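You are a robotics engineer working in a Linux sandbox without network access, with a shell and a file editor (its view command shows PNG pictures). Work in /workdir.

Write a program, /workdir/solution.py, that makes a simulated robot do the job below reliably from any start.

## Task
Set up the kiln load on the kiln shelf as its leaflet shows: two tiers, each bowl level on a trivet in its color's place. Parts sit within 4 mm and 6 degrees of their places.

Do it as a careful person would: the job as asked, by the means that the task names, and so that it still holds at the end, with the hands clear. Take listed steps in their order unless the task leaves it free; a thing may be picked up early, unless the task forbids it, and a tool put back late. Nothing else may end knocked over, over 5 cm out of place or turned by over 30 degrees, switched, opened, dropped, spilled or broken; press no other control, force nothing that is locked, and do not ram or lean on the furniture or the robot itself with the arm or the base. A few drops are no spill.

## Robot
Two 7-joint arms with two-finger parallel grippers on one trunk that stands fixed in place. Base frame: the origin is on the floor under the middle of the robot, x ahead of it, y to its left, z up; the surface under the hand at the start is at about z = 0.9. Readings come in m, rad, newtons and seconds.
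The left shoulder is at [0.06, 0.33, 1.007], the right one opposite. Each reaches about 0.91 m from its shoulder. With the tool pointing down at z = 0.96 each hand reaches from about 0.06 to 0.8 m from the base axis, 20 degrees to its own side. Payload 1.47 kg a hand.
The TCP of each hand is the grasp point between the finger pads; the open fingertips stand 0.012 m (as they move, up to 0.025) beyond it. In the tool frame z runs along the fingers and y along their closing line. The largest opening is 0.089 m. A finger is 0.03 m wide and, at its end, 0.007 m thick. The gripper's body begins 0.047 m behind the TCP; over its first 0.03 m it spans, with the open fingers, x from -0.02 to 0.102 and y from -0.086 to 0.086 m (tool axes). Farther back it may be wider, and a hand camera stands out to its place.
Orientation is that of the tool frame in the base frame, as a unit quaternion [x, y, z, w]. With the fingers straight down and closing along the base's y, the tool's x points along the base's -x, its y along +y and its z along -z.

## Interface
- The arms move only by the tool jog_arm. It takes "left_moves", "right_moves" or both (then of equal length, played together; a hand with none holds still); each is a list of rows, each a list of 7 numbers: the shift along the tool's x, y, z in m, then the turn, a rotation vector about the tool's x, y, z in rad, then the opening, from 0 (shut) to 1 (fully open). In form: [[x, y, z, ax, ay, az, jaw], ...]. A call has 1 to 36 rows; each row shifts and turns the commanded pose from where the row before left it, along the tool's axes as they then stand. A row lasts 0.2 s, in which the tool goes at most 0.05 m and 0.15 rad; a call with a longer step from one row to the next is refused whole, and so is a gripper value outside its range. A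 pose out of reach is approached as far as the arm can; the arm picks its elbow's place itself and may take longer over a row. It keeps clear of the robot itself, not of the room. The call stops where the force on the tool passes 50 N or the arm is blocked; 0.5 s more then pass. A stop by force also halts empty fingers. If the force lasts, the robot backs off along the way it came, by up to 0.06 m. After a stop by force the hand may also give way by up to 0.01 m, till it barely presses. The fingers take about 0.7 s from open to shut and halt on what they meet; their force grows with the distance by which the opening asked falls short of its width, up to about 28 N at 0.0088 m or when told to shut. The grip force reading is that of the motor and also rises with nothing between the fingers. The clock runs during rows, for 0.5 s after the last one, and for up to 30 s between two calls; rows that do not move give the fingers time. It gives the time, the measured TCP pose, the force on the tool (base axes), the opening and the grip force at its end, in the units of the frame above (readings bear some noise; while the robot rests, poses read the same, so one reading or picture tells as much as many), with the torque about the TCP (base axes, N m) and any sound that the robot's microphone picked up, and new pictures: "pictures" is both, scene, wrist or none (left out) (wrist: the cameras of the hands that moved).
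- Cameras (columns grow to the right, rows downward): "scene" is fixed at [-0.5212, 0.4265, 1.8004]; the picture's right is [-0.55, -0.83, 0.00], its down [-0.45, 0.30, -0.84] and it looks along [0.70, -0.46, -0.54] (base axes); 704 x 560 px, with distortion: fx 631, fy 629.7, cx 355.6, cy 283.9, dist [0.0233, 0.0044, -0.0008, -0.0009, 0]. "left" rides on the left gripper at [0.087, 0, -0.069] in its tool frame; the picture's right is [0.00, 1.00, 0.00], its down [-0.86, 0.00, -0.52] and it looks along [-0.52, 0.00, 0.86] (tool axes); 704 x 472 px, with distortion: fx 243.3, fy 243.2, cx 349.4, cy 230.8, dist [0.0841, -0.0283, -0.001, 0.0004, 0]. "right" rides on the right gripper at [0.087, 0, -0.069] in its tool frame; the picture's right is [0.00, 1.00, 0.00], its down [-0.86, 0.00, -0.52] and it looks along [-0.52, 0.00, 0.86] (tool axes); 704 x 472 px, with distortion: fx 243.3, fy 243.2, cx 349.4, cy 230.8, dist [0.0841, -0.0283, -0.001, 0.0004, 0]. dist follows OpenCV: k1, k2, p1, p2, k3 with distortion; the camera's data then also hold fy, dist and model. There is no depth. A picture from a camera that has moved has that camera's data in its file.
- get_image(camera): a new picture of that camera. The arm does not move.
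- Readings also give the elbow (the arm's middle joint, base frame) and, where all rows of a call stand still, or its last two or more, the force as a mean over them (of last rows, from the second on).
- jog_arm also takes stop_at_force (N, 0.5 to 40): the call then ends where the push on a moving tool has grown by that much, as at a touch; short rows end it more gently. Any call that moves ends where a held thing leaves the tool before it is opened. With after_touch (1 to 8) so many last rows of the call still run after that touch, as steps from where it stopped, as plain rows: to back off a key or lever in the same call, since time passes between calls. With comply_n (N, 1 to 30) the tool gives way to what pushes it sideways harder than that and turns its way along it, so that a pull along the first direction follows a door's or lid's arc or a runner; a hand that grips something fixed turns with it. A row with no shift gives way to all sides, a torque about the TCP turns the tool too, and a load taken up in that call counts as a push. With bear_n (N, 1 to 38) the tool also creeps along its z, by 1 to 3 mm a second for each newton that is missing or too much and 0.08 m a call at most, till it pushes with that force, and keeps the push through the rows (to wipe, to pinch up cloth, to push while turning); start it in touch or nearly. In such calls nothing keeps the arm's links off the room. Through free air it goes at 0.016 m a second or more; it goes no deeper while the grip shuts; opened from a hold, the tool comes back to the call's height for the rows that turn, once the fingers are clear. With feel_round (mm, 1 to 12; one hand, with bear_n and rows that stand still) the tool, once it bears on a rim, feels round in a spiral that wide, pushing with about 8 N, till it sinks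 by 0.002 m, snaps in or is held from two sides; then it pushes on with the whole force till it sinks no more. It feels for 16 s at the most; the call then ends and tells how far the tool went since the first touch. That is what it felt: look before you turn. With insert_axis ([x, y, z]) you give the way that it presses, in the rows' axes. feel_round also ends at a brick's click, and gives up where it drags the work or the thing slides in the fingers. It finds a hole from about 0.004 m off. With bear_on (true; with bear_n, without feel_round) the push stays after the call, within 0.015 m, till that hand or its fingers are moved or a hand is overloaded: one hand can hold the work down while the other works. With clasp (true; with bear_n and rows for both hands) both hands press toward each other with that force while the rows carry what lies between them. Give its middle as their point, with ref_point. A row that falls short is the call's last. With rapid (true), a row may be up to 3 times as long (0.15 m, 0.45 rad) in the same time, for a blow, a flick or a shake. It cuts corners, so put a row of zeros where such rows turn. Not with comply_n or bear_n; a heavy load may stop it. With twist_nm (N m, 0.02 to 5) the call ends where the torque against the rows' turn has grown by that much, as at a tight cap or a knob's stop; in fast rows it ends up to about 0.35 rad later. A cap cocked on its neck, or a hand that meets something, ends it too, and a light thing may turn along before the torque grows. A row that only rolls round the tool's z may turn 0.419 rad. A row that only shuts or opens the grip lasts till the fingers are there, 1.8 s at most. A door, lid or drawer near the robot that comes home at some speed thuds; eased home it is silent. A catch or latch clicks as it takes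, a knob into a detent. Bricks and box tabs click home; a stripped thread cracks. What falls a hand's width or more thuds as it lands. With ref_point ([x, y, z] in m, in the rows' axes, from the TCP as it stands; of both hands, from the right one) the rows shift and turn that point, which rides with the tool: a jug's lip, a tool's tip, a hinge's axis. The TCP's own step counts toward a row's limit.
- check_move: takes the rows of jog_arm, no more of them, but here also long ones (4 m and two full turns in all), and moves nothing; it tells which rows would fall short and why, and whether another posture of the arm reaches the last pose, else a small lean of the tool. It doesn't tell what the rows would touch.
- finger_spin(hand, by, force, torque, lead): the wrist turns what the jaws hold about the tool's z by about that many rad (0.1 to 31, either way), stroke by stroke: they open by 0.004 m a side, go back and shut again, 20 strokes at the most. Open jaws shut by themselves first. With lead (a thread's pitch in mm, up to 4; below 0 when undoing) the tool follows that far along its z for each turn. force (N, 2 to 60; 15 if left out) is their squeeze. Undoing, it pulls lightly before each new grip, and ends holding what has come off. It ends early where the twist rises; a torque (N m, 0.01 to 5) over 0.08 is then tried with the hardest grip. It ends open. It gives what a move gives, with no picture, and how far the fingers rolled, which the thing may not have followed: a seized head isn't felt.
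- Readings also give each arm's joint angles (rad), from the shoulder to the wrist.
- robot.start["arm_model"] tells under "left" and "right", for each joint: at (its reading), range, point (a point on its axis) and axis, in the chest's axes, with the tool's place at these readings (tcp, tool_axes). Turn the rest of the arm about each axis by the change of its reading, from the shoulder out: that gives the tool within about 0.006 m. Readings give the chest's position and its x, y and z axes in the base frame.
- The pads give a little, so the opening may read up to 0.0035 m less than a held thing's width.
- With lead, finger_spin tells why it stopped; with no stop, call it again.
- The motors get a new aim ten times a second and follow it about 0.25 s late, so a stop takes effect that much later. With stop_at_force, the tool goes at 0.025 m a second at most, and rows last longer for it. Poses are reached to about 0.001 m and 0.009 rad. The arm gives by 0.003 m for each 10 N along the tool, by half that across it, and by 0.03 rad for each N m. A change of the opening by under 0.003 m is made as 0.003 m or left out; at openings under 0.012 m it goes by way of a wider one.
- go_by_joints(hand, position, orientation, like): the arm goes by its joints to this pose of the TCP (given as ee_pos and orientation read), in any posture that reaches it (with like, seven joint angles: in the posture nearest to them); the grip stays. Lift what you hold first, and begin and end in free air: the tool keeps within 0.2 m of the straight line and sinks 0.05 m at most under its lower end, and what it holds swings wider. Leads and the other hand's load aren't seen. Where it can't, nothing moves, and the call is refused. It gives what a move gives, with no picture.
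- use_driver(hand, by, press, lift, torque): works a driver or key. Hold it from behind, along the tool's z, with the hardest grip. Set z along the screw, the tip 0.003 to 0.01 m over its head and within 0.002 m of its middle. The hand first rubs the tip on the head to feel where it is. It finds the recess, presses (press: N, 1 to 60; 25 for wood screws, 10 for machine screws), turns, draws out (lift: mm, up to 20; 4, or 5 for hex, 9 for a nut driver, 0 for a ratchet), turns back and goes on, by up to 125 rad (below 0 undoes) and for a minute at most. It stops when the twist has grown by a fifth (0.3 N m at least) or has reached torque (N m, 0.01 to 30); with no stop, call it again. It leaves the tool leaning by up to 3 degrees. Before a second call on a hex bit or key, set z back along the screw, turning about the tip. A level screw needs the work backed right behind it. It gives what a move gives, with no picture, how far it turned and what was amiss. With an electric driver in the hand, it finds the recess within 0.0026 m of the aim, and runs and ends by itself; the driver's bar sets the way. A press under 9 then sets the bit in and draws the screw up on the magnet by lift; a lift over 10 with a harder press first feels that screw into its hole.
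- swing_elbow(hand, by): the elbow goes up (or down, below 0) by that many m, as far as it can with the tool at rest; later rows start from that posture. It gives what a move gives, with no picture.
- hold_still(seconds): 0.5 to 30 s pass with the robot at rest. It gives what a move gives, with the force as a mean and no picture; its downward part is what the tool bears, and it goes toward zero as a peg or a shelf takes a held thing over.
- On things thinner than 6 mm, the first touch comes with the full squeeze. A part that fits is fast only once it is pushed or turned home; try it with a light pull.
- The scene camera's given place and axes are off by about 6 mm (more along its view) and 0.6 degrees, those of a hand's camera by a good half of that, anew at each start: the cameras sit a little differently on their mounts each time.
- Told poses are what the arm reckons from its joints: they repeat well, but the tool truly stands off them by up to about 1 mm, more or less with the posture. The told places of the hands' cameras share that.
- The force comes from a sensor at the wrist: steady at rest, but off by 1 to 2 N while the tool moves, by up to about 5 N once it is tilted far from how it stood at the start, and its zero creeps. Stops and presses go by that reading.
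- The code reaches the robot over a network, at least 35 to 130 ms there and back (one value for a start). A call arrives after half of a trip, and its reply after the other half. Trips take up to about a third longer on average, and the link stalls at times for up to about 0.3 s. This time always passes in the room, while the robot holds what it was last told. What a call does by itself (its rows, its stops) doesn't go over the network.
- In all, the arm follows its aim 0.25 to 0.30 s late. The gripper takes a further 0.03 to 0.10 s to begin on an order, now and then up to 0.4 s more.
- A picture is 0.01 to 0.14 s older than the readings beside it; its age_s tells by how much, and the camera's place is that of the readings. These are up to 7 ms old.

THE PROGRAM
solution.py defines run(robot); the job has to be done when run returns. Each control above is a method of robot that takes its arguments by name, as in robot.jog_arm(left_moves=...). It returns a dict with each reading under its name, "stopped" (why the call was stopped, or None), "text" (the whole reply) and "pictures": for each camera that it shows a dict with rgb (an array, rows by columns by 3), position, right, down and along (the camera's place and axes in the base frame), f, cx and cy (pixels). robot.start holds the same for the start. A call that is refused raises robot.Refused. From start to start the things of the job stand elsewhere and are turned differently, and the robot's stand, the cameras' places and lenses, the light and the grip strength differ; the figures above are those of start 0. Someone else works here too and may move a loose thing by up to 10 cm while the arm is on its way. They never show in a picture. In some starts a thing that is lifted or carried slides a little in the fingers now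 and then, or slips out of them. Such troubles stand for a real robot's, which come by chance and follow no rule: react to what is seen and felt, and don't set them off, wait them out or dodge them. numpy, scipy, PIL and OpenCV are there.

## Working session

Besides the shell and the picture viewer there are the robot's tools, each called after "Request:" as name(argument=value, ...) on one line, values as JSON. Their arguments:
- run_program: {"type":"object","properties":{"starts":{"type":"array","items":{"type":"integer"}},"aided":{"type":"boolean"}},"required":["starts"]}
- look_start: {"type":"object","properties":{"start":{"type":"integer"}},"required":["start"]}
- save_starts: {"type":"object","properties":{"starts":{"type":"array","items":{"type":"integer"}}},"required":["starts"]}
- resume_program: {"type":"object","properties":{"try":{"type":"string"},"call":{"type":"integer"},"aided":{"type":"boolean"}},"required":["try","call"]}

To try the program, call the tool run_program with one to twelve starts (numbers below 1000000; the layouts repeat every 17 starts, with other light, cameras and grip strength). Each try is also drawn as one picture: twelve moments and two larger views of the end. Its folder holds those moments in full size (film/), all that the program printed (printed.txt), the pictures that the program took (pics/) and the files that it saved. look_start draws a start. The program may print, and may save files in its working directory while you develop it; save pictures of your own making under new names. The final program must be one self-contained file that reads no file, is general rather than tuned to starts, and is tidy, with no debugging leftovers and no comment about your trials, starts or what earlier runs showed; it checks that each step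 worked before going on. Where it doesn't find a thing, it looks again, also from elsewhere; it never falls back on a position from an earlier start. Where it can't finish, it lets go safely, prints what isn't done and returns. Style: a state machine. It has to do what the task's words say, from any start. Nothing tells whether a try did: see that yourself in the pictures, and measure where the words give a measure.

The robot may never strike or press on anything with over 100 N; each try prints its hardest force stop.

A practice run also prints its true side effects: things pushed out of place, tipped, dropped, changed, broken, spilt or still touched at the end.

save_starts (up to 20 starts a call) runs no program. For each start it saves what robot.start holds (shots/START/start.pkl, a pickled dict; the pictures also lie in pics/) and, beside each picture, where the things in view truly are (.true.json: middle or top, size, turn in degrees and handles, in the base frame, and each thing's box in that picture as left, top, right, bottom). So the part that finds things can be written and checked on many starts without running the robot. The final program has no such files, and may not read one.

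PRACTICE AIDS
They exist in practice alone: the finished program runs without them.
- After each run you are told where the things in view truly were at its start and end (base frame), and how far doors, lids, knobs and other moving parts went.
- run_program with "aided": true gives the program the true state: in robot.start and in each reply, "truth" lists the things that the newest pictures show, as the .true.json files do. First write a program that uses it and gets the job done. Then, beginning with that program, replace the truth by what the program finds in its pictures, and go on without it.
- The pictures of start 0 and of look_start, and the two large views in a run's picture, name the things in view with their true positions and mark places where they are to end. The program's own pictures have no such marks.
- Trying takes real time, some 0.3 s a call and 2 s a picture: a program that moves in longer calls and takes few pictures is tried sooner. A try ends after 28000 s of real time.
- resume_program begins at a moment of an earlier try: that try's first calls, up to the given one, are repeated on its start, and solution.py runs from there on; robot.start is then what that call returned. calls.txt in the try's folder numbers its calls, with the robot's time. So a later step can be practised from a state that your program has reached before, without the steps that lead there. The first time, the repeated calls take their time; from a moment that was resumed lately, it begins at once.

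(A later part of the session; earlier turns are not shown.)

```bash
cd /workdir && cat src/c_see.py
```

```text
# ------------------------------------------------------------------------------------------------
# Pictures
# ------------------------------------------------------------------------------------------------

class Camera:
    """What is learnt about a hand camera: how it truly sits, and the tint that it gives to grey."""

    def __init__(self):
        self.mount, self.grey = np.zeros(6), np.zeros(2)


class View:
    """A picture from a hand camera."""

    def __init__(self, picture, camera, tool, opening):
        left, _, right = np.linalg.svd(np.array([picture[key] for key in ("right", "down", "along")]).T)
        self.told = frame(picture["position"], left @ right)
        self.camera, self.tool, self.opening = camera, tool, opening
        self.focal = np.array([picture["f"], picture.get("fy", picture["f"])])
        self.centre = np.array([picture["cx"], picture["cy"]])
        self.dist = picture.get("dist", np.zeros(5))
        self.rgb = np.asarray(picture["rgb"], np.float32)
        self.blurs, self.maps = {}, {}
        self.update()

    def update(self):
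        """Take over the mount's correction and mark what the hand hides."""
        self.pose = self.told @ nudged(np.eye(4), self.camera.mount)
        self.eye = self.pose[:3, 3]
        self.free = np.zeros(self.rgb.shape[:2], np.uint8)
        self.free[3:int(0.84 * len(self.free)), 3:-3] = 1
        for corners in finger_blocks(self.opening):
            self.hide(apply(self.tool, corners))

    def hide(self, points):
        """Leave out the part of the picture that a convex thing with these points covers."""
        ahead = points[(points - self.eye) @ self.pose[:3, 2] > 0.01]
        if len(ahead) > 2:
            hull = cv2.convexHull(self.project(ahead).round().astype(np.int32))
            cv2.fillConvexPoly(self.free, hull, 0)
            cv2.polylines(self.free, [hull], True, 0, 5)

    def project(self, points):
        local = (points - self.eye) @ self.pose[:3, :3]
        depth = np.maximum(local[..., 2], 1e-3)
        x, y = local[..., 0] / depth, local[..., 1] / depth
        k1, k2, p1, p2 = self.dist[:4]
        square_radius = np.minimum(x * x + y * y, 3.2)
        gain = 1 + square_radius * (k1 + k2 * square_radius)
        return self.centre + self.focal * np.stack(
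            [x * gain + 2 * p1 * x * y + p2 * (square_radius + 2 * x * x),
             y * gain + 2 * p2 * x * y + p1 * (square_radius + 2 * y * y)], -1)

    def sample(self, image, pixels, how=cv2.INTER_LINEAR):
        flat = np.clip(pixels, -9, 9999).astype(np.float32).reshape(pixels.shape[0], -1, 2)
        return cv2.remap(image, flat, None, how).reshape(pixels.shape[:-1] + image.shape[2:])

    def sees(self, pixels):
        return self.sample(self.free, pixels, cv2.INTER_NEAREST) > 0

    def covers(self, points, reach=0.42):
        """Which points are in the picture, near and seen from well above."""
        rays = self.eye - points
        distance = np.linalg.norm(rays, axis=-1)
        return self.sees(self.project(points)) & (distance < reach) & (rays[..., 2] > 0.45 * distance)

    def blurred(self, width):
        if width not in self.blurs:
            self.blurs[width] = cv2.GaussianBlur(self.rgb, (0, 0), width)
        return self.blurs[width]

    def feature(self, name):
        """A map of the picture: how much darker than its surroundings, or how much of an edge."""
        if not self.maps:
            image = self.blurred(0.8)
            grey = image.mean(2) + 10
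            slopes = [cv2.Sobel(image, -1, *order) / 8 for order in ((1, 0), (0, 1))]
            slope = np.sqrt(sum((part ** 2).mean(2) for part in slopes))
            around = cv2.morphologyEx(grey, cv2.MORPH_CLOSE, np.ones((27, 27), np.uint8))
            self.maps = {"edge": np.tanh(15 * slope / grey), "dark": np.tanh(3 * (1 - grey / around))}
        return self.maps[name]

    def locate(self, points, tangents):
        """The pixels of edge points, and the picture's directions along them and to their left."""
        pixels = self.project(points)
        along = unit(self.project(points + 1e-4 * tangents) - pixels)
        return pixels, along, along[..., ::-1] * (1, -1)


def contrast_of(change, wanted):
    """How well changes of colour agree with the wanted ones."""
    return np.where(wanted.any(-1), (change * wanted).sum(-1), np.sqrt((change ** 2).mean(-1)))


def outline_in(view, kind, pose):
    """A thing's outline as a view shows it. A trivet's wings look dark only while they stand on edge."""
    edges = OUTLINES[kind](apply(inverse(pose), view.eye))
    lit = kind == "trivet" and np.sin(tilt(pose)) > 0.5
    return edge(edges[:, :3], edges[:, 3:6], ANY) if lit else edges


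def on_rim(edges):
    """Which of a bowl's edge points lie on its copper rim."""
    return edges[:, 2] == BOWL_HEIGHT


def rate(kind, poses, views, blur=0.8):
    """For each of some similar poses, how well the pictures show the outline there: up to 1."""
    poses = np.asarray(poses)
    total, count = np.zeros(len(poses)), np.zeros(len(poses))
    for view in views:
        edges = outline_in(view, kind, poses[len(poses) // 2])
        if len(edges) == 0:
            continue
        turned = poses[:, :3, :3].transpose(0, 2, 1)
        pixels, _, left = view.locate(edges[:, :3] @ turned + poses[:, None, :3, 3], edges[:, 3:6] @ turned)
        image, aside = view.blurred(blur), 1.3 * blur
        ahead, behind = (view.sample(image, pixels + side * aside * left) for side in (1, -1))
        strength = contrast_of(ahead - behind, edges[:, 6:])
        if kind == "bowl":
            aside += BOWL_RIM / 2 * view.focal[0] / np.linalg.norm(poses[0, :3, 3] - view.eye)
            ridge = sum(weight * view.sample(image, pixels + side * aside * left)
                        for side, weight in ((-1, -1), (0, 2), (1, -1)))
            strength = np.where(on_rim(edges), strength + np.maximum(ridge @ COPPER, 0), 1.7 * strength)
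        seen = view.sees(pixels)
        total += (np.tanh(7 * strength / ((ahead + behind).mean(-1) / 2 + 10)) * seen).sum(1)
        count += seen.sum(1)
    return total / (count + 10)


def search(kind, pose, views, steps, axes=np.eye(3), blur=1.5):
    """The best pose on a grid round a guess. steps maps an index of nudged's step to its values."""
    grid = np.zeros((int(np.prod([len(values) for values in steps.values()])), 6))
    grid[:, list(steps)] = list(product(*steps.values()))
    poses = np.tile(pose, (len(grid), 1, 1))
    poses[:, :3, 3] += grid[:, :3] @ axes.T
    poses[:, :3, :3] = spin(grid[:, 3:] @ axes.T) @ pose[:3, :3]
    return poses[np.argmax(rate(kind, poses, views, blur))]


def band_strength(profiles, widths, half):
    """How well a band of its own colour between two others explains each stretch of the profiles."""
    window = span(half, 0.5)
    stretches = sliding_window_view(profiles, len(window), axis=1)
    stretches = stretches - stretches.mean(-1, keepdims=True)
    first, second = (ndtr((window + side * widths[:, None] / 2) / 0.9) for side in (1, -1))
    shapes = unit(np.stack([first + second - 1, first - second - (first - second).mean(1, keepdims=True)]))
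    explained = (np.einsum("nocw,snw->nocs", stretches, shapes) ** 2).sum((2, 3))
    return (explained / (stretches ** 2 + 1).sum((2, 3))) ** 4


def measure_edges(view, kind, pose, reach):
    """Seek the outline's points in the picture, within reach pixels to either side.

    Gives the points found, how far in pixels each lies off, and how that changes as the point moves.
    """
    edges = outline_in(view, kind, pose)
    if len(edges) == 0:
        return np.zeros((0, 3)), np.zeros(0), np.zeros((0, 3))
    points = apply(pose, edges[:, :3])
    pixels, along, left = view.locate(points, edges[:, 3:6] @ pose[:3, :3].T)
    slopes = np.stack([((view.project(points + 1e-4 * axis) - pixels) * left).sum(1) / 1e-4
                       for axis in np.eye(3)], 1)
    offsets = span(reach + 1, 0.5)

    def profiles(extra):
        across = pixels[:, None] + span(offsets[-1] + extra, 0.5)[:, None] * left[:, None]
        return sum(view.sample(view.blurred(0.6), across + slide * along[:, None], cv2.INTER_CUBIC)
                   for slide in (-0.6, 0.6)) / 2

    profile = profiles(0.5)
    change = (profile[:, 2:] - profile[:, :-2]) / (profile.mean((1, 2), keepdims=True) + 10)
    strength = contrast_of(change, edges[:, None, 6:])
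    if kind == "bowl":
        widths = np.minimum(BOWL_RIM * np.linalg.norm(slopes, axis=1), 12)
        half = round(widths.mean() + 5) / 2
        strength = np.where(on_rim(edges)[:, None], band_strength(profiles(half), widths, half), strength)
    best = 1 + np.argmax((strength * np.exp(-0.5 * (offsets / (reach + 1)) ** 2))[:, 1:-1], 1)
    before, peak, after = (strength[np.arange(len(best)), best + shift] for shift in (-1, 0, 1))
    fraction = np.clip(0.5 * (before - after) / np.minimum(before - 2 * peak + after, -1e-9), -1, 1)
    off = offsets[best] + 0.5 * fraction
    found = (peak > 0.02) & view.sees(pixels) & view.sees(pixels + off[:, None] * left)
    return points[found], off[found], slopes[found]


def motion_rows(points, slopes, origin, axes):
    """How edge offsets change with a shift and a turn about the origin, in the given axes."""
    return np.hstack([slopes @ axes, np.cross(points - origin, slopes) @ axes])


def solve(rows, offsets, state, spread, reach):
    """A robust least-squares step for a state whose entries should stay within their spread."""
    prior = np.diag(1 / np.square(spread))
    rest = offsets
    for scale in np.geomspace(reach, reach / 3, 5):
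        weights = 1 / (1 + (rest / scale) ** 2)
        step = np.linalg.solve(rows.T @ (rows * weights[:, None]) + prior,
                               rows.T @ (weights * offsets) - prior @ state)
        rest = offsets - rows @ step
    return step


def fit(kind, pose, views, spread, axes=np.eye(3), reaches=(3, 2, 1.5, 1)):
    """Fit an outline to the pictures. spread tells how far each entry of nudged's step may go."""
    state = np.zeros(6)
    for reach in reaches:
        now = nudged(pose, state, axes)
        points, offsets, slopes = map(np.concatenate, zip(*(measure_edges(view, kind, now, reach)
                                                            for view in views)))
        state += solve(motion_rows(points, slopes, now[:3, 3], axes), offsets, state, spread, reach)
    return nudged(pose, state, axes)


def calibrate(shelf, views, cameras):
    """Fit the shelf's pose and the corrections of the cameras' mounts together."""
    spread = np.r_[ON_SUPPORT, np.tile([MM, MM, 2 * MM, 0.002, 0.002, 0.002], len(cameras))]
    state = np.r_[np.zeros(6), np.concatenate([camera.mount for camera in cameras])]
    for reach in (12, 9, 6, 4, 3, 2, 1.5):
        now = nudged(shelf, state[:6])
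        rows, offsets = [], []
        for view in views:
            points, off, slopes = measure_edges(view, "shelf", now, reach)
            mount = -motion_rows(points, slopes, view.eye, view.pose[:3, :3])
            rows.append(np.hstack([motion_rows(points, slopes, now[:3, 3], np.eye(3))]
                                  + [mount * (view.camera is camera) for camera in cameras]))
            offsets.append(off)
        state += solve(np.vstack(rows), np.concatenate(offsets), state, spread, reach)
        for camera, values in zip(cameras, state[6:].reshape(-1, 6)):
            camera.mount = values.copy()
        for view in views:
            view.update()
    return nudged(shelf, state[:6])


# ------------------------------------------------------------------------------------------------
# Finding things
# ------------------------------------------------------------------------------------------------

def band(values, low, high):
    return (values >= low) & (values <= high)


def ring_pattern(distance, width):
    return np.abs(distance) < width, band(np.abs(distance), 2.5 * width, 4.5 * width)


def shelf_pattern(x, y):
    pockets = np.hypot(np.abs(x) - 33 * MM, np.abs(y) - 33 * MM) - 27 * MM
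    sides = np.maximum(np.abs(x), np.abs(y)) - SHELF_HALF
    return ring_pattern(np.minimum(np.abs(pockets), np.abs(sides)), 3 * MM)


def deck_pattern(x, y):
    return ring_pattern(np.min([np.hypot(x - a, y - b) for a, b in DECK_RINGS], 0) - DECK_RING, 2.2 * MM)


def trivet_pattern(x, y):
    radius = np.hypot(x, y)
    aside = radius * np.abs(np.sin(wrap(np.arctan2(y, x), THIRD)))
    return (aside < 1.6 * MM) & (radius < 24 * MM), (aside > 9 * MM) & (radius < 30 * MM)


def post_pattern(x, y):
    radius = np.hypot(x, y)
    return radius < 5 * MM, band(radius, 7 * MM, 11 * MM)


@dataclass(frozen=True)
class Pattern:
    """How a kind of thing looks from above: where a feature at some height is high, and where low."""
    feature: str
    height: float
    regions: object
    size: float
    cell: float
    yaws: tuple = (0.0,)


PATTERNS = {
    "shelf": Pattern("edge", SHELF_HEIGHT, shelf_pattern, 0.14, 3 * MM, tuple(np.arange(30) * TURN / 120)),
    "deck": Pattern("edge", DECK_PLATE + MM, deck_pattern, 0.09, 2 * MM, tuple(np.arange(30) * TURN / 90)),
    "trivet": Pattern("dark", 4 * MM, trivet_pattern, 0.03, 1.5 * MM, tuple(np.arange(12) * TURN / 36)),
    "post": Pattern("dark", POST_HEIGHT, post_pattern, 0.012, 1.5 * MM),
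    "bowl": Pattern("edge", BOWL_HEIGHT, lambda x, y: ring_pattern(np.hypot(x, y) - 21.3 * MM, 1.6 * MM),
                    0.03, 1.5 * MM),
    "jar": Pattern("edge", JAR_HEIGHT, lambda x, y: ring_pattern(np.hypot(x, y) - JAR_RADIUS, 3 * MM),
                   0.066, 3 * MM)}


def bar_pattern(x, y):
    return ring_pattern(np.maximum(np.abs(x) - POST_HEIGHT / 2, np.abs(y) - 12 * MM), 2 * MM)


def blot_pattern(x, y):
    return np.hypot(x, y) < 15 * MM, band(np.hypot(x, y), 25 * MM, 34 * MM)


FALLEN_PATTERNS = {
    "trivet": [Pattern("dark", 10 * MM, blot_pattern, 0.035, 2 * MM), replace(PATTERNS["trivet"], height=16 * MM)],
    "post": [Pattern("edge", POST_RADIUS, bar_pattern, 0.045, 2 * MM, tuple(np.arange(18) * TURN / 36))],
    "bowl": [Pattern("edge", 6 * MM, lambda x, y: ring_pattern(np.hypot(x, y) - 21 * MM, 2.5 * MM), 0.035, 2 * MM)]}


def mosaic(views, feature, points):
    """The mean of a feature over the views that cover the points, and how many do."""
    total, count = np.zeros(points.shape[:-1], np.float32), np.zeros(points.shape[:-1], np.float32)
    for view in views:
        if view.covers(points[::8, ::8]).any():
            covered = view.covers(points)
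            total += covered * view.sample(view.feature(feature), view.project(points))
            count += covered
    return total / (count + 0.5), count


def candidates(pattern, views, area, floor, most):
    """The most likely poses of a thing that rests at the height floor in (x0, x1, y0, y1)."""
    xs, ys = (np.arange(low - pattern.size, high + pattern.size, pattern.cell)
              for low, high in (area[:2], area[2:]))
    points = np.stack(np.broadcast_arrays(xs[:, None], ys, floor + pattern.height), -1)
    image, _ = mosaic(views, pattern.feature, points)
    x, y = np.meshgrid(*[span(pattern.size, pattern.cell)] * 2, indexing="ij")
    responses = []
    for yaw in pattern.yaws:
        high, low = pattern.regions(x * np.cos(yaw) + y * np.sin(yaw), y * np.cos(yaw) - x * np.sin(yaw))
        responses.append(cv2.filter2D(image, -1, np.float32(high / high.sum() - low / low.sum())))
    response = np.max(responses, 0) * band(xs, *area[:2])[:, None] * band(ys, *area[2:])
    peaks = np.argwhere((response == maximum_filter(response, int(0.02 / pattern.cell))) & (response > 0.02))
    peaks = sorted(map(tuple, peaks), key=lambda peak: -response[peak])[:most]
    return [level(xs[i], ys[j], floor, pattern.yaws[np.argmax([each[i, j] for each in responses])])
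            for i, j in peaks]


def views_of(kind, pose, views, most=6):
    """The nearest views that show a thing."""
    point = apply(pose, [[0, 0, PATTERNS[kind].height]])
    showing = [view for view in views if view.covers(point)[0]]
    return sorted(showing, key=lambda view: np.linalg.norm(view.eye - point))[:most]


ON_SUPPORT = np.array([0.01, 0.01, 0.1 * MM, 1e-6, 1e-6, 0.2])
IN_HAND = np.array([MM, MM, 2 * MM, 0.03, 0.03, 0.02])
FREE = np.array([0.01, 0.01, 0.01, 0.3, 0.3, 0.3])
LEANING = 0.05
# The ratings from which a thing counts as seen: in pictures from afar, and from close round it.
LEAST_RATING = {"shelf": 0.55, "deck": 0.15, "trivet": 0.7, "bowl": 0.67, "post": 0.52, "jar": 0.48}
CLOSE_RATING = {"shelf": 0.5, "deck": 0.2, "trivet": 0.66, "bowl": 0.66, "post": 0.64}


def best_views(kind, pose, views, most=3):
    """The views that show a thing best; in the others something may stand in the way."""
    return sorted(views, key=lambda view: -rate(kind, [pose], [view])[0])[:most]


def refine(kind, pose, views):
    """The rating and pose of a thing that stands level near a guess."""
    if kind == "deck":
        steps = {0: span(3 * MM, 1.5 * MM), 1: span(3 * MM, 1.5 * MM), 5: span(0.04, 0.013)}
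        turns = [search(kind, pose @ level(yaw=index * THIRD), views[:2], steps, blur=0.8) for index in range(3)]
        pose = turns[np.argmax(rate(kind, turns, views))]
    elif kind == "shelf":
        pose = fit(kind, pose, views, ON_SUPPORT, reaches=(8, 5, 3))
        turns = [pose @ level(yaw=index * TURN / 4) for index in range(4)]
        pose = turns[np.argmax(rate(kind, turns, views, blur=1.5))]
    pose = fit(kind, pose, views, ON_SUPPORT)
    return rate(kind, [pose], best_views(kind, pose, views))[0], pose


def find(kind, views, area, floor, most, least):
    """The poses of the things of a kind in an area that get the least rating, the best first."""
    found = []
    for guess in candidates(PATTERNS[kind], views, area, floor, most):
        showing = views_of(kind, guess, views)
        if showing:
            found.append(refine(kind, guess, showing))
    return [pose for rating, pose in sorted(found, key=lambda each: -each[0]) if rating > least]


def sight(kind, guess, views):
    """The rating and pose of a thing that has at most slid some millimetres from a guess."""
    reach = 3 * MM if kind == "deck" else 6 * MM
    steps = {0: span(reach, MM), 1: span(reach, MM)}
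    if kind == "trivet":
        steps[5] = span(0.1, 0.05)
    pose = search(kind, guess, views, steps)
    pose = search(kind, pose, views, dict.fromkeys((0, 1), span(1.5 * MM, 0.5 * MM)), blur=0.8)
    pose = fit(kind, pose, views, ON_SUPPORT, reaches=(1.5, 1) if kind == "bowl" else (3, 2, 1.5, 1))
    return rate(kind, [pose], views)[0], pose


def sight_held(kind, guess, view):
    """The pose of a held part, which may have slid down between the fingers."""
    slides = np.arange(0, 0.02, 0.5 * MM)
    poses = [raised(guess, -slide) for slide in slides]
    pose = poses[np.argmax(rate(kind, poses, [view]) - 10 * slides)]
    return fit(kind, pose, [view], IN_HAND, reaches=(5, 3, 2, 1.5, 1)) if kind == "deck" else pose


def measure(kind, guess, views):
    """Like sight, but from several sides, so that it also shows where a thing is tilted or raised."""
    _, slid = sight(kind, guess, views)
    views = best_views(kind, slid, views)
    freed = fit(kind, slid, views, FREE)
    ratings = [rate(kind, [pose], views)[0] for pose in (slid, freed)]
    differs = (tilt(inverse(slid) @ freed) > LEANING * (1.8 if kind == "bowl" else 1)
               or abs((middle(kind, freed) - middle(kind, slid))[2]) > 3 * MM)
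    print('     free', kind, np.round(ratings, 2), fmt(inverse(slid) @ freed), file=LOG)  # DEV
    return (ratings[1], freed) if differs and ratings[1] > ratings[0] + 0.02 else (ratings[0], slid)


def best_fit(kind, starts, shifts, views, spread):
    """The rating and pose of the best fit that begins at one of the starts, moved by one of the shifts."""
    guesses = []
    for start in starts:
        poses = np.tile(start, (len(shifts), 1, 1))
        poses[:, :3, 3] += shifts
        ratings = rate(kind, poses, views, blur=2.5)
        guesses.append((ratings.max(), poses[ratings.argmax()]))
    poses = [fit(kind, pose, views, spread, reaches=(6, 5, 4, 3, 2, 1.5, 1))
             for _, pose in sorted(guesses, key=lambda guess: -guess[0])[:6]]
    return max(((rate(kind, [pose], best_views(kind, pose, views))[0], pose) for pose in poses),
               key=lambda each: each[0])


def find_resting(kind, point, floor, views):
    """The rating and pose of a part that has come to rest on a floor, any way up, near a point."""
    starts = [resting(kind, attitude(yaw, lean), *point[:2], floor) for lean in RESTS[kind] for yaw in ALL_ROUND]
    return best_fit(kind, starts, np.array(list(product(*[span(12 * MM, 3 * MM)] * 2, [0]))), views, ON_SUPPORT)


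def find_leaning(kind, point, views):
    """The rating and pose of a part that leans on something, with its middle near a point."""
    leans = np.linspace(0, np.pi, 11)[:6 if kind == "post" else None]
    twirls = np.arange(6) * THIRD / 6 if kind == "trivet" else [0]
    rotations = [attitude(yaw, lean, twirl) for lean, twirl in product(leans, twirls)
                 for yaw in np.linspace(0, TURN, max(1, round(20 * np.sin(lean))), endpoint=False)]
    starts = [frame(point - HEIGHTS[kind] / 2 * rotation[:, 2], rotation) for rotation in rotations]
    shifts = np.array(list(product(span(9 * MM, 4.5 * MM), repeat=3)))
    best = best_fit(kind, starts, shifts, views, FREE)
    for _ in range(4):
        starts = [nudged(best[1], side * turn) for turn in 0.25 * np.eye(6)[3:] for side in (1, -1)]
        best = max(best, best_fit(kind, starts, shifts / 2, views, FREE), key=lambda each: each[0])
    return best


def bare_spots(views, area):
    """Points of the counter round which the pictures show nothing."""
    xs, ys = np.arange(*area[:2], 3 * MM), np.arange(*area[2:], 3 * MM)
    points = np.stack(np.broadcast_arrays(xs[:, None], ys, TABLE), -1)
    image, count = mosaic(views, "edge", points)
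    busy = maximum_filter((image > 0.3) | (count < 2), 23, mode="constant", cval=True)
    return list(points[::6, ::6][~busy[::6, ::6]])


def find_leaflet(views):
    guess = level(0.72, 0.05, TABLE + 5 * MM)
    pose = search("leaflet", guess, views, {0: span(0.18, 6 * MM), 1: span(0.33, 12 * MM)}, blur=3)
    pose = fit("leaflet", pose, views, ON_SUPPORT, reaches=(8, 5, 3, 2))
    return pose if rate("leaflet", [pose], views)[0] > 0.4 else None


def tints(view, points):
    """Red and blue against green, as logarithms, at those of the points that the view shows."""
    pixels = view.project(points)
    colours = np.log(view.sample(view.blurred(0.8), pixels)[view.sees(pixels)] + 5)
    return colours[:, [0, 2]] - colours[:, [1]]


def colour_of(kind, pose, views):
    """The name of a bowl's or a post's colour, or None where it is none of the leaflet's."""
    across = span(9 * MM, 3 * MM)
    if kind == "post":
        points = list(product([0], [0], POST_HEIGHT / 2 + 2 * across))
    elif tilt(pose) < 2:
        points = list(product(across, across, [0.7 * BOWL_HEIGHT]))
    else:
        points = circle(18 * MM, 0.7 * BOWL_HEIGHT, 24, ANY)[:, :3]
    inside = apply(pose, points)
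    seen = np.vstack([tints(view, inside) - view.camera.grey for view in best_views(kind, pose, views)])
    if len(seen) == 0:
        return None
    misses = {name: np.linalg.norm(np.median(seen, 0) - tint) for name, tint in TINTS.items()}
    name = min(misses, key=misses.get)
    return name if misses[name] < 0.17 else None
```

```bash
cd /workdir && cat src/d_world.py src/e_arm.py src/f_plan.py
```

```text
# ------------------------------------------------------------------------------------------------
# The leaflet's plan and the things on the counter
# ------------------------------------------------------------------------------------------------

@dataclass(frozen=True, eq=False)
class Place:
    """Where a part belongs, in the frame of the shelf or the deck: x to the back, y to the left."""
    name: str
    kind: str
    base: str
    pose: np.ndarray
    colour: str = None


def leaflet_plan():
    def tier(base, spots, floor):
        trivets = [Place(f"trivet for the {colour} bowl", "trivet", base, level(*spot, floor))
                   for colour, spot in spots.items()]
        bowls = [Place(f"{colour} bowl", "bowl", base, level(*spot, floor + TRIVET_SEAT), colour)
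                 for colour, spot in spots.items()]
        return trivets + bowls

    corners = {"back left": (1, 1), "back right": (1, -1), "front left": (-1, 1), "front right": (-1, -1)}
    pockets = {colour: 33 * MM * np.array(corner)
               for colour, corner in zip(("red", "yellow", "green", "blue"), corners.values())}
    socket = SHELF_HEIGHT - SOCKET_DEPTH
    return (tier("shelf", pockets, SHELF_HEIGHT - POCKET_DEPTH)
            + [Place(f"{name} post", "post", "shelf", level(*72 * MM * np.array(corner), socket))
               for name, corner in corners.items()]
            + [Place("deck", "deck", "shelf", level(z=socket + POST_HEIGHT - PIN_LENGTH))]
            + tier("deck", dict(zip(("orange", "purple", "white"), DECK_RINGS)), DECK_PLATE))


PLAN = leaflet_plan()
COUNTS = {kind: sum(place.kind == kind for place in PLAN) for kind in ("deck", "post", "trivet", "bowl")}
PERIODS = {"trivet": THIRD, "deck": TURN}


def prism(height, length=0.0, width=0.0, radius=0.0, middle=0.0, yaw=0.0, rise=0.0):
    """An upright rounded box: half length and width, and how steeply its top rises along its length."""
    return level(yaw=yaw) @ level(x=middle, z=height), length, width, radius, rise


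def prism_round(points):
    centre, (length, width), angle = cv2.minAreaRect(np.float32(points[:, :2] / MM))
    top = level(*np.multiply(centre, MM), points[:, 2].max(), np.radians(angle))
    return top, length * MM / 2, width * MM / 2, 0, 0


KNOB = cylinder(KNOB_RADIUS, DECK_PLATE, KNOB_TOP)
LEAFLET_HALF_DEPTH = LEAFLET_LENGTH * np.cos(LEAFLET_SLOPE) / 2
SOLIDS = {
    "shelf": [prism(SHELF_HEIGHT, SHELF_HALF, SHELF_HALF)],
    "deck": [prism(DECK_PLATE + 2.5 * MM, DECK_HALF, DECK_HALF), prism(KNOB_TOP, radius=KNOB_RADIUS)],
    "trivet": [prism(TRIVET_HEIGHT, 12 * MM, radius=MM, middle=12 * MM, yaw=k * THIRD) for k in range(3)],
    "bowl": [prism(BOWL_HEIGHT, radius=BOWL_RADIUS)],
    "post": [prism(POST_HEIGHT, radius=POST_RADIUS)],
    "jar": [prism(JAR_HEIGHT + MM, radius=JAR_RADIUS + MM)],
    "leaflet": [prism(LEAFLET_HALF_DEPTH * np.tan(LEAFLET_SLOPE) + 3 * MM, LEAFLET_HALF_DEPTH, LEAFLET_WIDTH / 2,
                      3 * MM, LEAFLET_HALF_DEPTH, rise=np.tan(LEAFLET_SLOPE))]}


@dataclass(eq=False)
class Thing:
    """A thing where it was last seen. misses holds the tool's poses at grasps of it that failed."""
    kind: str
    pose: np.ndarray
    colour: str = None
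    place: Place = None
    lost: bool = False
    misses: list = field(default_factory=list)

    @property
    def middle(self):
        return middle(self.kind, self.pose)

    @property
    def upright(self):
        return tilt(self.pose) < LEANING

    @property
    def stray(self):
        """Whether it is neither in its place nor standing on the counter."""
        return self.place is None and not (self.upright and self.pose[2, 3] < TABLE + 4 * MM)

    def prisms(self):
        if self.upright:
            return [(self.pose @ top, *sizes) for top, *sizes in SOLIDS[self.kind]]
        pieces = np.split(body(self.kind), 3 if self.kind == "trivet" else 1) + [KNOB] * (self.kind == "deck")
        return [prism_round(apply(self.pose, piece)) for piece in pieces]


class Obstacles:
    """Things as prisms that reach down to the counter: what is clear stays clear on the way up."""

    def __init__(self, things, above=0.0, broader=0.0):
        self.rows = np.reshape([(*top[:3, 3], heading(top), *sizes) for thing in things
                                for top, *sizes in thing.prisms()
                                if top[2, 3] > above and sum(sizes[:3]) > broader], (-1, 8))

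    def gaps(self, points):
        """How far points lie beside and above each prism near them, and the prisms' steepness."""
        middle = points[:, :2].mean(0)
        radius = np.linalg.norm(points[:, :2] - middle, axis=1).max() + 0.03
        sizes = np.hypot(self.rows[:, 4], self.rows[:, 5]) + self.rows[:, 6]
        near = np.linalg.norm(self.rows[:, :2] - middle, axis=1) < radius + sizes
        x, y, top, yaw, length, width, rounding, rise = self.rows[near].T
        dx, dy = points[:, :1] - x, points[:, 1:2] - y
        ahead, aside = dx * np.cos(yaw) + dy * np.sin(yaw), dy * np.cos(yaw) - dx * np.sin(yaw)
        beside = np.hypot(np.maximum(np.abs(ahead) - length, 0), np.maximum(np.abs(aside) - width, 0)) - rounding
        return beside, points[:, 2:] - top - rise * np.clip(ahead, -length, length), np.hypot(1, rise)

    def clearance(self, points):
        beside, above, steep = self.gaps(points)
        return np.hypot(np.maximum(beside, 0), np.maximum(above / steep, 0)).min(initial=0.03)

    def lift(self, points, margin):
        """How far points have to rise to be clear by a margin."""
        beside, above, steep = self.gaps(points)
        return (margin * steep - above)[beside < margin].max(initial=0.0)


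# ------------------------------------------------------------------------------------------------
# The arms
# ------------------------------------------------------------------------------------------------

class Stopped(Exception):
    """A move did not come to its end."""


def pointing(yaw=0.0, pitch=0.0):
    """The tool's axes, fingers down: the camera looks toward yaw, and pitch leans the tips that way."""
    return Rotation.from_euler("ZY", [yaw, -pitch]).as_matrix() @ np.diag([-1.0, 1.0, -1.0])


def tool_yaw(pose):
    return np.arctan2(-pose[0, 1], pose[1, 1])


def row_between(first, second):
    step = inverse(first) @ second
    return np.r_[step[:3, 3], Rotation.from_matrix(step[:3, :3]).as_rotvec()]


def blend(first, second, share):
    step = share * row_between(first, second)
    return first @ frame(step[:3], spin(step[3:]))


class Arm:
    WRIST_REACH, WRIST_BEHIND, WRIST_ASIDE = 0.643, 0.247, 0.076

    def __init__(self, robot, side):
        self.robot, self.side = robot, side
        self.sign = 1 if side == "left" else -1
        self.shoulder = np.array([0.06, 0.33 * self.sign, 1.007])
        self.camera = Camera()
        self.read(robot.start)
        self.aim, self.asked, self.parked = self.pose, FULL_OPENING, False

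    def read(self, reply):
        rotation = Rotation.from_quat(reply[f"{self.side}_orientation"]).as_matrix()
        self.pose = frame(reply[f"{self.side}_ee_pos"], rotation)
        self.opening = reply[f"{self.side}_opening"]
        self.joints = np.array(reply[f"{self.side}_joint angles"])
        self.reply = reply  # DEV

    def azimuth(self, pose):
        return np.arctan2(pose[1, 3] - self.shoulder[1], pose[0, 3] - self.shoulder[0])

    def twist(self, pose):
        """The last joint's turn from the middle of its range; it cannot pass half a turn."""
        return wrap(tool_yaw(pose) - self.azimuth(pose) - np.pi)

    def slack(self, pose):
        """How much farther the arm could stretch."""
        along = pose[:3, 2]
        out = pose[:3, 3] - self.WRIST_BEHIND * along - self.shoulder
        wrist = out - self.WRIST_ASIDE * unit(out - (out @ along) * along)
        return self.WRIST_REACH - np.linalg.norm(wrist)

    def sweep(self, start, end):
        """Closely spaced poses from start to end, turning the way round that the last joint allows."""
        turn = self.twist(end) - self.twist(start) + wrap(self.azimuth(end) - self.azimuth(start))
        leans = [frame(rotation=level(yaw=-tool_yaw(pose))[:3, :3] @ pose[:3, :3]) for pose in (start, end)]
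        shift = end[:3, 3] - start[:3, 3]
        count = 1 + int(max(np.linalg.norm(shift) / 0.03, np.hypot(turn, np.linalg.norm(row_between(*leans))) / 0.135))
        return [level(*(start[:3, 3] + share * shift), tool_yaw(start) + share * turn) @ blend(*leans, share)
                for share in np.arange(1, count + 1) / count]

    def row(self, step):
        return [*map(float, step), float(self.asked / FULL_OPENING)]

    def rows_to(self, poses, pace):
        """Rows that lead through the poses, with a pause where the way bends sharply."""
        rows, last, way = [], self.aim, np.zeros(3)
        for pose in poses:
            step, shift = row_between(last, pose), pose[:3, 3] - last[:3, 3]
            if min(np.linalg.norm(way), np.linalg.norm(shift)) > 2 * MM and unit(way) @ unit(shift) < 0.6:
                rows += [self.row(np.zeros(6))] * 2
            count = 1 + int(max(np.linalg.norm(step[:3]) / pace, np.linalg.norm(step[3:]) / 0.14))
            between = [blend(last, pose, index / count) for index in range(count + 1)]
            rows += [self.row(row_between(*pair)) for pair in zip(between, between[1:])]
            last, way = pose, shift
        return rows

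    def can_follow(self, poses):
        """Ask the robot whether it reaches all the poses from its present posture."""
        picked = [self.aim] + [poses[int(index)] for index in np.linspace(0, len(poses) - 1, min(36, len(poses)))]
        try:
            reply = self.robot.check_move(**{f"{self.side}_moves": [self.row(row_between(*pair))
                                                                    for pair in zip(picked, picked[1:])]})
        except self.robot.Refused as refusal:
            print("   refused", refusal, file=LOG)  # DEV
            return False
        if "fall short" in reply["text"]: print("   check:", reply["text"][:250].replace("\n", " "), file=LOG)  # DEV
        return "fall short" not in reply["text"]

    def jog(self, rows, aim, **options):
        """Play rows; tells why they were stopped, if they were."""
        self.parked = False
        for first in range(0, len(rows), 36):
            reply = self.robot.jog_arm(**{f"{self.side}_moves": rows[first:first + 36]}, pictures="none", **options)
            self.read(reply)
            if reply["stopped"] or "out of reach" in reply["text"]:
                self.aim = self.pose
                return reply["stopped"] or "out of reach"
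        self.aim = aim
        return None

    def move(self, poses, opening=None, pace=0.045):
        self.asked = self.asked if opening is None else opening
        why = self.jog(self.rows_to(poses, pace) + [self.row(np.zeros(6))], poses[-1])
        if why:
            raise Stopped(why)

    def feel(self, pose, force, pace):
        """Go toward a pose; tells whether a touch ended the move."""
        return self.jog(self.rows_to([pose], pace), pose, stop_at_force=force) is not None

    def true_to(self, pose):
        """The aim that makes up for the arm's present lag behind its aim."""
        return frame(pose[:3, 3] + self.aim[:3, 3] - self.pose[:3, 3],
                     self.aim[:3, :3] @ self.pose[:3, :3].T @ pose[:3, :3])

    def grip(self, opening):
        self.asked = opening
        self.jog([self.row(np.zeros(6))] * 2, self.aim)

    def look(self):
        reply = self.robot.get_image(camera=self.side)
        if f"{self.side}_ee_pos" in reply:
            self.read(reply)
        self.reply = {**self.reply, 'truth': reply.get('truth')}  # DEV
        return View(reply["pictures"][self.side], self.camera, self.pose, self.opening)

    def unwind(self, pose):
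        """Go by the joints to a pose in free air, with the elbow straight up."""
        like = [-self.sign * self.azimuth(pose), -0.5, 0, 1.8, 0, 1.3, self.sign * self.twist(pose)]
        self.read(self.robot.go_by_joints(hand=self.side, position=pose[:3, 3].tolist(), like=list(map(float, like)),
                                          orientation=Rotation.from_matrix(pose[:3, :3]).as_quat().tolist()))
        self.aim = self.pose


# ------------------------------------------------------------------------------------------------
# Grasps and routes
# ------------------------------------------------------------------------------------------------

HOVER = 0.035
LOW_CLUTTER = 0.03
NEARLY_UPRIGHT = 0.35
# The leans at which a fallen part may be set down, the best first. A bowl on its rim rolls upright.
RIGHTING = {"trivet": (0, -np.pi / 2, np.pi), "bowl": (0, 1.66, np.pi), "post": (0, np.pi / 2), "deck": (0,)}


@dataclass(frozen=True)
class Jaws:
    """The fingers' opening on the way in and on the way out, and its bounds while they hold a part."""
    approach: float
    release: float
    least: float
    most: float

    @cached_property
    def points(self):
        return np.vstack([hand_points(self.approach), *finger_blocks(self.most)])


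JAWS = {"trivet": Jaws(0.018, 0.014, 0.0006, 0.004), "bowl": Jaws(0.058, 0.054, 0.039, 0.046),
        "post": Jaws(0.040, 0.034, 0.018, 0.024), "deck": Jaws(0.034, 0.028, 0.0105, 0.016)}
END_TO_END = Jaws(0.073, 0.067, 0.051, 0.057)


@dataclass(frozen=True, eq=False)
class Grip:
    """A way to hold a part; pose is the tool's in the part's frame."""
    cost: float
    pose: np.ndarray
    jaws: Jaws


def hold(on_part, on_tool, rotation):
    """The tool's pose in a part's frame that brings two points together, given in millimetres."""
    return frame(MM * np.array(on_part), rotation) @ frame(-MM * np.array(on_tool))


def upright_grips(kind):
    """The ways to hold a part that stands and stays upright."""
    jaws = JAWS[kind]
    for pitch in (0, -0.15, 0.15, -0.3, 0.3, -0.45, 0.45):
        dip, ahead = 15.5 * abs(np.sin(pitch)), pointing(0, pitch)
        if kind == "trivet":
            if pitch > -0.4:
                yield Grip(0, hold((20, 0, 4 + dip), (0, 0, 24.5), ahead), jaws)
            yield Grip(4, hold((20, 0, 4 + dip), (0, 0, 24.5), pointing(np.pi, pitch)), jaws)
        elif kind == "bowl":
            yield Grip(0, hold((0, 0, 20), (np.interp(pitch, (-0.3, 0), (0, 5.5)), 0, 15), ahead), jaws)
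        elif kind == "post":
            yield Grip(0, hold((0, 0, 45), (0, 0, 14.5), ahead), jaws)
        elif abs(pitch) < 0.4:
            for yaw in ALL_ROUND:
                yield Grip(0, hold((0, 0, 30 + dip / 2), (0, 0, 13), pointing(yaw, pitch)), jaws)


# Points of the pads, down to their corners: a cost, and millimetres beside the middle and behind the tip.
PAD_POINTS = ((1, 0, 10), (1.3, 0, 6), (2, 0, 2), (1.5, 9, 6), (1.5, -9, 6), (2, 9, 3), (2, -9, 3),
              (2.5, 14, 1), (2.5, -14, 1))


def turning_grips(kind):
    """Ways to hold a part from any side."""
    pinch, tip = {"trivet": ((19.5, 0, 10), 24.5), "bowl": ((0, 0, 17), 24), "post": ((0, 0, 42), 25.5)}[kind]
    other_wings = body("trivet")[len(body("trivet")) // 3:]
    for cost, aside, inset in PAD_POINTS:
        for yaw, pitch in product((0, np.pi), np.arange(36) * TURN / 36):
            pose = hold(pinch, (aside, 0, tip - inset), pointing(yaw, pitch))
            x, y, z = apply(inverse(pose), other_wings).T / MM
            if kind != "trivet" or not np.any((np.abs(x) < 16.5) & (np.abs(y) < 22) & (z < tip + 1)):
                yield Grip(cost, pose, JAWS[kind])
    if kind == "post":
        crosswise = np.array([[0, 0, 1], [1, 0, 0], [0, 1, 0]])
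        for aside, inset in product((0, 9, -9, 20, -20), (6, 1, -4)):
            if np.hypot(max(abs(aside) - 15.5, 0), min(inset, 0)) < 5:
                cost = 2 + abs(aside) / 10 + (6 - inset) / 5
                yield Grip(cost, hold((0, 0, 27.5), (aside, 0, 22.3 - inset), crosswise), END_TO_END)


def like_poses(kind, pose, seat=None):
    """The poses that are as good as this one. On a trivet, its seat, a bowl is held between the wings."""
    if kind == "bowl" and seat is not None:
        return [pose @ level(yaw=heading(inverse(pose) @ seat) + yaw) for yaw in THREE_WAYS]
    poses = [pose]
    if kind in ("bowl", "post") and np.sin(tilt(pose)) > LEANING:
        poses = [frame(pose[:3, 3], attitude(np.arctan2(pose[1, 2], pose[0, 2]), tilt(pose)))]
    if kind == "post" and tilt(pose) > 1:
        poses.append(poses[0] @ frame(POST_HEIGHT * UP, attitude(0, np.pi)))
    yaws = {"deck": [0], "trivet": THREE_WAYS}.get(kind, ALL_ROUND)
    return [each @ level(yaw=yaw) for each in poses for yaw in yaws]


def shortfall(value, least, ample):
    """A cost that is nought from ample on, one at least, and endless under that."""
    return np.inf if value < least else max(0.0, (ample - value) / (ample - least)) ** 2


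def can_lean(tool, points, floor):
    """Whether the hand leans no more than it may, and stays off the floor."""
    return (tilt(tool) > np.pi - 1.1 and abs(tool[2, 1]) < 0.5
            and (points @ tool[2, :3]).min() + tool[2, 3] > floor + 1.2 * MM)


def pose_cost(arm, tool, points, obstacles, floor=TABLE):
    """How awkward a pose of the tool is: by its lean, the arm's reach and what is near the hand."""
    if not can_lean(tool, points, floor):
        return np.inf
    lean, roll = np.pi - tilt(tool), tool[2, 1]
    cost = (5 * lean ** 2 + 20 * roll ** 2 + shortfall(np.pi - abs(arm.twist(tool)), 0.3, 0.8)
            + 2 * shortfall(min(arm.slack(tool), arm.slack(raised(tool, HOVER))), 0.006, 0.04))
    if cost == np.inf:
        return cost
    return cost + 5 * shortfall(obstacles.clearance(apply(tool, points)), 3 * MM, 11 * MM)


def upper_hull(heights):
    """The lowest profile over the heights that has no dip."""
    hull = []
    for index, height in enumerate(heights):
        while len(hull) > 1 and ((heights[hull[-1]] - heights[hull[-2]]) * (index - hull[-2])
                                 <= (height - heights[hull[-2]]) * (hull[-1] - hull[-2])):
            hull.pop()
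        hull.append(index)
    return np.interp(np.arange(len(heights)), hull, heights[hull])


def route(arm, start, end, points, obstacles, least_height):
    """Poses from start to end, low but clear of everything, or None. points are in the tool frame."""
    def drawn_in(pose, distance):
        return frame(distance * unit(np.r_[arm.shoulder[:2] - pose[:2, 3], 0])) @ pose

    def height(pose, margin, floor):
        placed = apply(pose, points)
        return pose[2, 3] + max(obstacles.lift(placed, margin), TABLE + floor + margin - placed[:, 2].min())

    for margin, floor in ((0.016, least_height), (0.016, LOW_CLUTTER), (0.008, LOW_CLUTTER)):
        options = []
        for first, second in ((0, 0), (0.08, 0), (0, 0.08), (0.08, 0.08), (0.16, 0), (0, 0.16), (0.16, 0.16)):
            corners = [start] + [drawn_in(start, first)] * (first > 0) + [drawn_in(end, second)] * (second > 0) + [end]
            poses = [start] + [pose for pair in zip(corners, corners[1:]) for pose in arm.sweep(*pair)]
            if min(pose[0, 3] for pose in poses) < min(0.24, start[0, 3], end[0, 3]) - MM:
                continue
            heights = upper_hull(np.array([height(pose, margin, floor) for pose in poses]))
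            poses = [raised(pose, z - pose[2, 3]) for pose, z in zip(poses, heights)]
            if all(arm.slack(pose) > min(0.003, arm.slack(start) - MM) for pose in poses):
                options.append((heights.max() + (first + second) / 3, poses + [end]))
                if heights.max() < max(heights[0], heights[-1]) + 0.02:
                    break
        if options:
            return min(options, key=lambda option: option[0])[1]
    return None


@dataclass(eq=False)
class Transfer:
    """A way to bring a part to a goal; place is None where the goal is a spot on the counter."""
    cost: float
    arm: Arm
    part: Thing
    grip: np.ndarray
    jaws: Jaws
    source: np.ndarray
    goal: np.ndarray
    place: Place
    setbacks: int = 0


def seat_of(things, kind, pose):
    """The pose of the trivet that a bowl sits on, else None."""
    return next((thing.pose for thing in things if kind == "bowl" and tilt(pose) < NEARLY_UPRIGHT
                 and thing.kind == "trivet" and np.linalg.norm(thing.middle - pose[:3, 3]) < 10 * MM), None)


def surroundings(things, part, pose):
    """What the hand has to keep clear of while it holds a part at a pose, and the floor there."""
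    floor, seat = lowest(part.kind, pose), seat_of(things, part.kind, pose)
    others = [thing for thing in things if thing is not part and thing.pose is not seat]
    return Obstacles(others, above=floor + 6 * MM), floor


def suiting(grips, kind, *poses):
    """The grips with which the hand can hold a part that rests at each of the poses."""
    floors = [lowest(kind, pose) for pose in poses]
    return [grip for grip in grips
            if all(can_lean(pose @ grip.pose, grip.jaws.points, floor) for pose, floor in zip(poses, floors))]


def halfway_goals(arms, things, part, goals, next_lean):
    """The goals from which a second grasp can turn a part on to the next lean, with the cost of that."""
    first, second = goals[0][1][0], resting(part.kind, attitude(0, next_lean), 0, 0, TABLE)
    grips = sorted(suiting(turning_grips(part.kind), part.kind, first, second), key=lambda grip: grip.cost)[:8]
    for cost, poses in goals:
        near = surroundings(things, part, poses[0])
        for pose in poses[::2]:
            onward = min(pose_cost(arm, pose @ grip.pose, grip.jaws.points, *near)
                         for arm, grip in product(arms, grips))
            if onward < np.inf:
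                yield cost + onward, [pose]


def transfers(arms, things, part, goals, place):
    """The ways to bring a part with one grasp to one of the goals.

    These are pairs of cost and poses, the cheapest first. The poses all lean alike.
    """
    kind, seat, sample = part.kind, seat_of(things, part.kind, part.pose), goals[0][1][0]
    grips = list(upright_grips(kind)) if max(tilt(sample), tilt(part.pose)) < NEARLY_UPRIGHT else []
    if place is None and seat is None and kind in RESTS:
        grips += suiting(turning_grips(kind), kind, sample)
    starts = [(0, like_poses(kind, part.pose, seat), surroundings(things, part, part.pose))]
    ends = [(cost, poses, surroundings(things, part, poses[0])) for cost, poses in goals]

    def rated(arm, grip, choices):
        costs = ((extra + pose_cost(arm, pose @ grip.pose, grip.jaws.points, *near), pose)
                 for extra, poses, near in choices for pose in poses)
        return list(islice((each for each in costs if each[0] < np.inf), 24))

    for arm, grip in product(arms, grips):
        sources = rated(arm, grip, starts)
        targets = [(cost, pose, arm.twist(pose @ grip.pose)) for cost, pose in rated(arm, grip, ends * bool(sources))]
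        for first, source in sources if targets else []:
            pick, twist = source @ grip.pose, arm.twist(source @ grip.pose)
            misses = sum(np.linalg.norm(row_between(miss, pick) * (20, 20, 20, 1, 1, 1)) < 0.4 for miss in part.misses)
            second, target = min(((cost + 0.1 * abs(turned - twist), pose) for cost, pose, turned in targets),
                                 key=lambda each: each[0])
            effort = 0.05 * abs(twist - arm.twist(arm.aim)) + 0.3 * arm.parked
            yield Transfer(grip.cost + first + second + effort + 6 * misses, arm, part, grip.pose, grip.jaws,
                           source, target, place)
```

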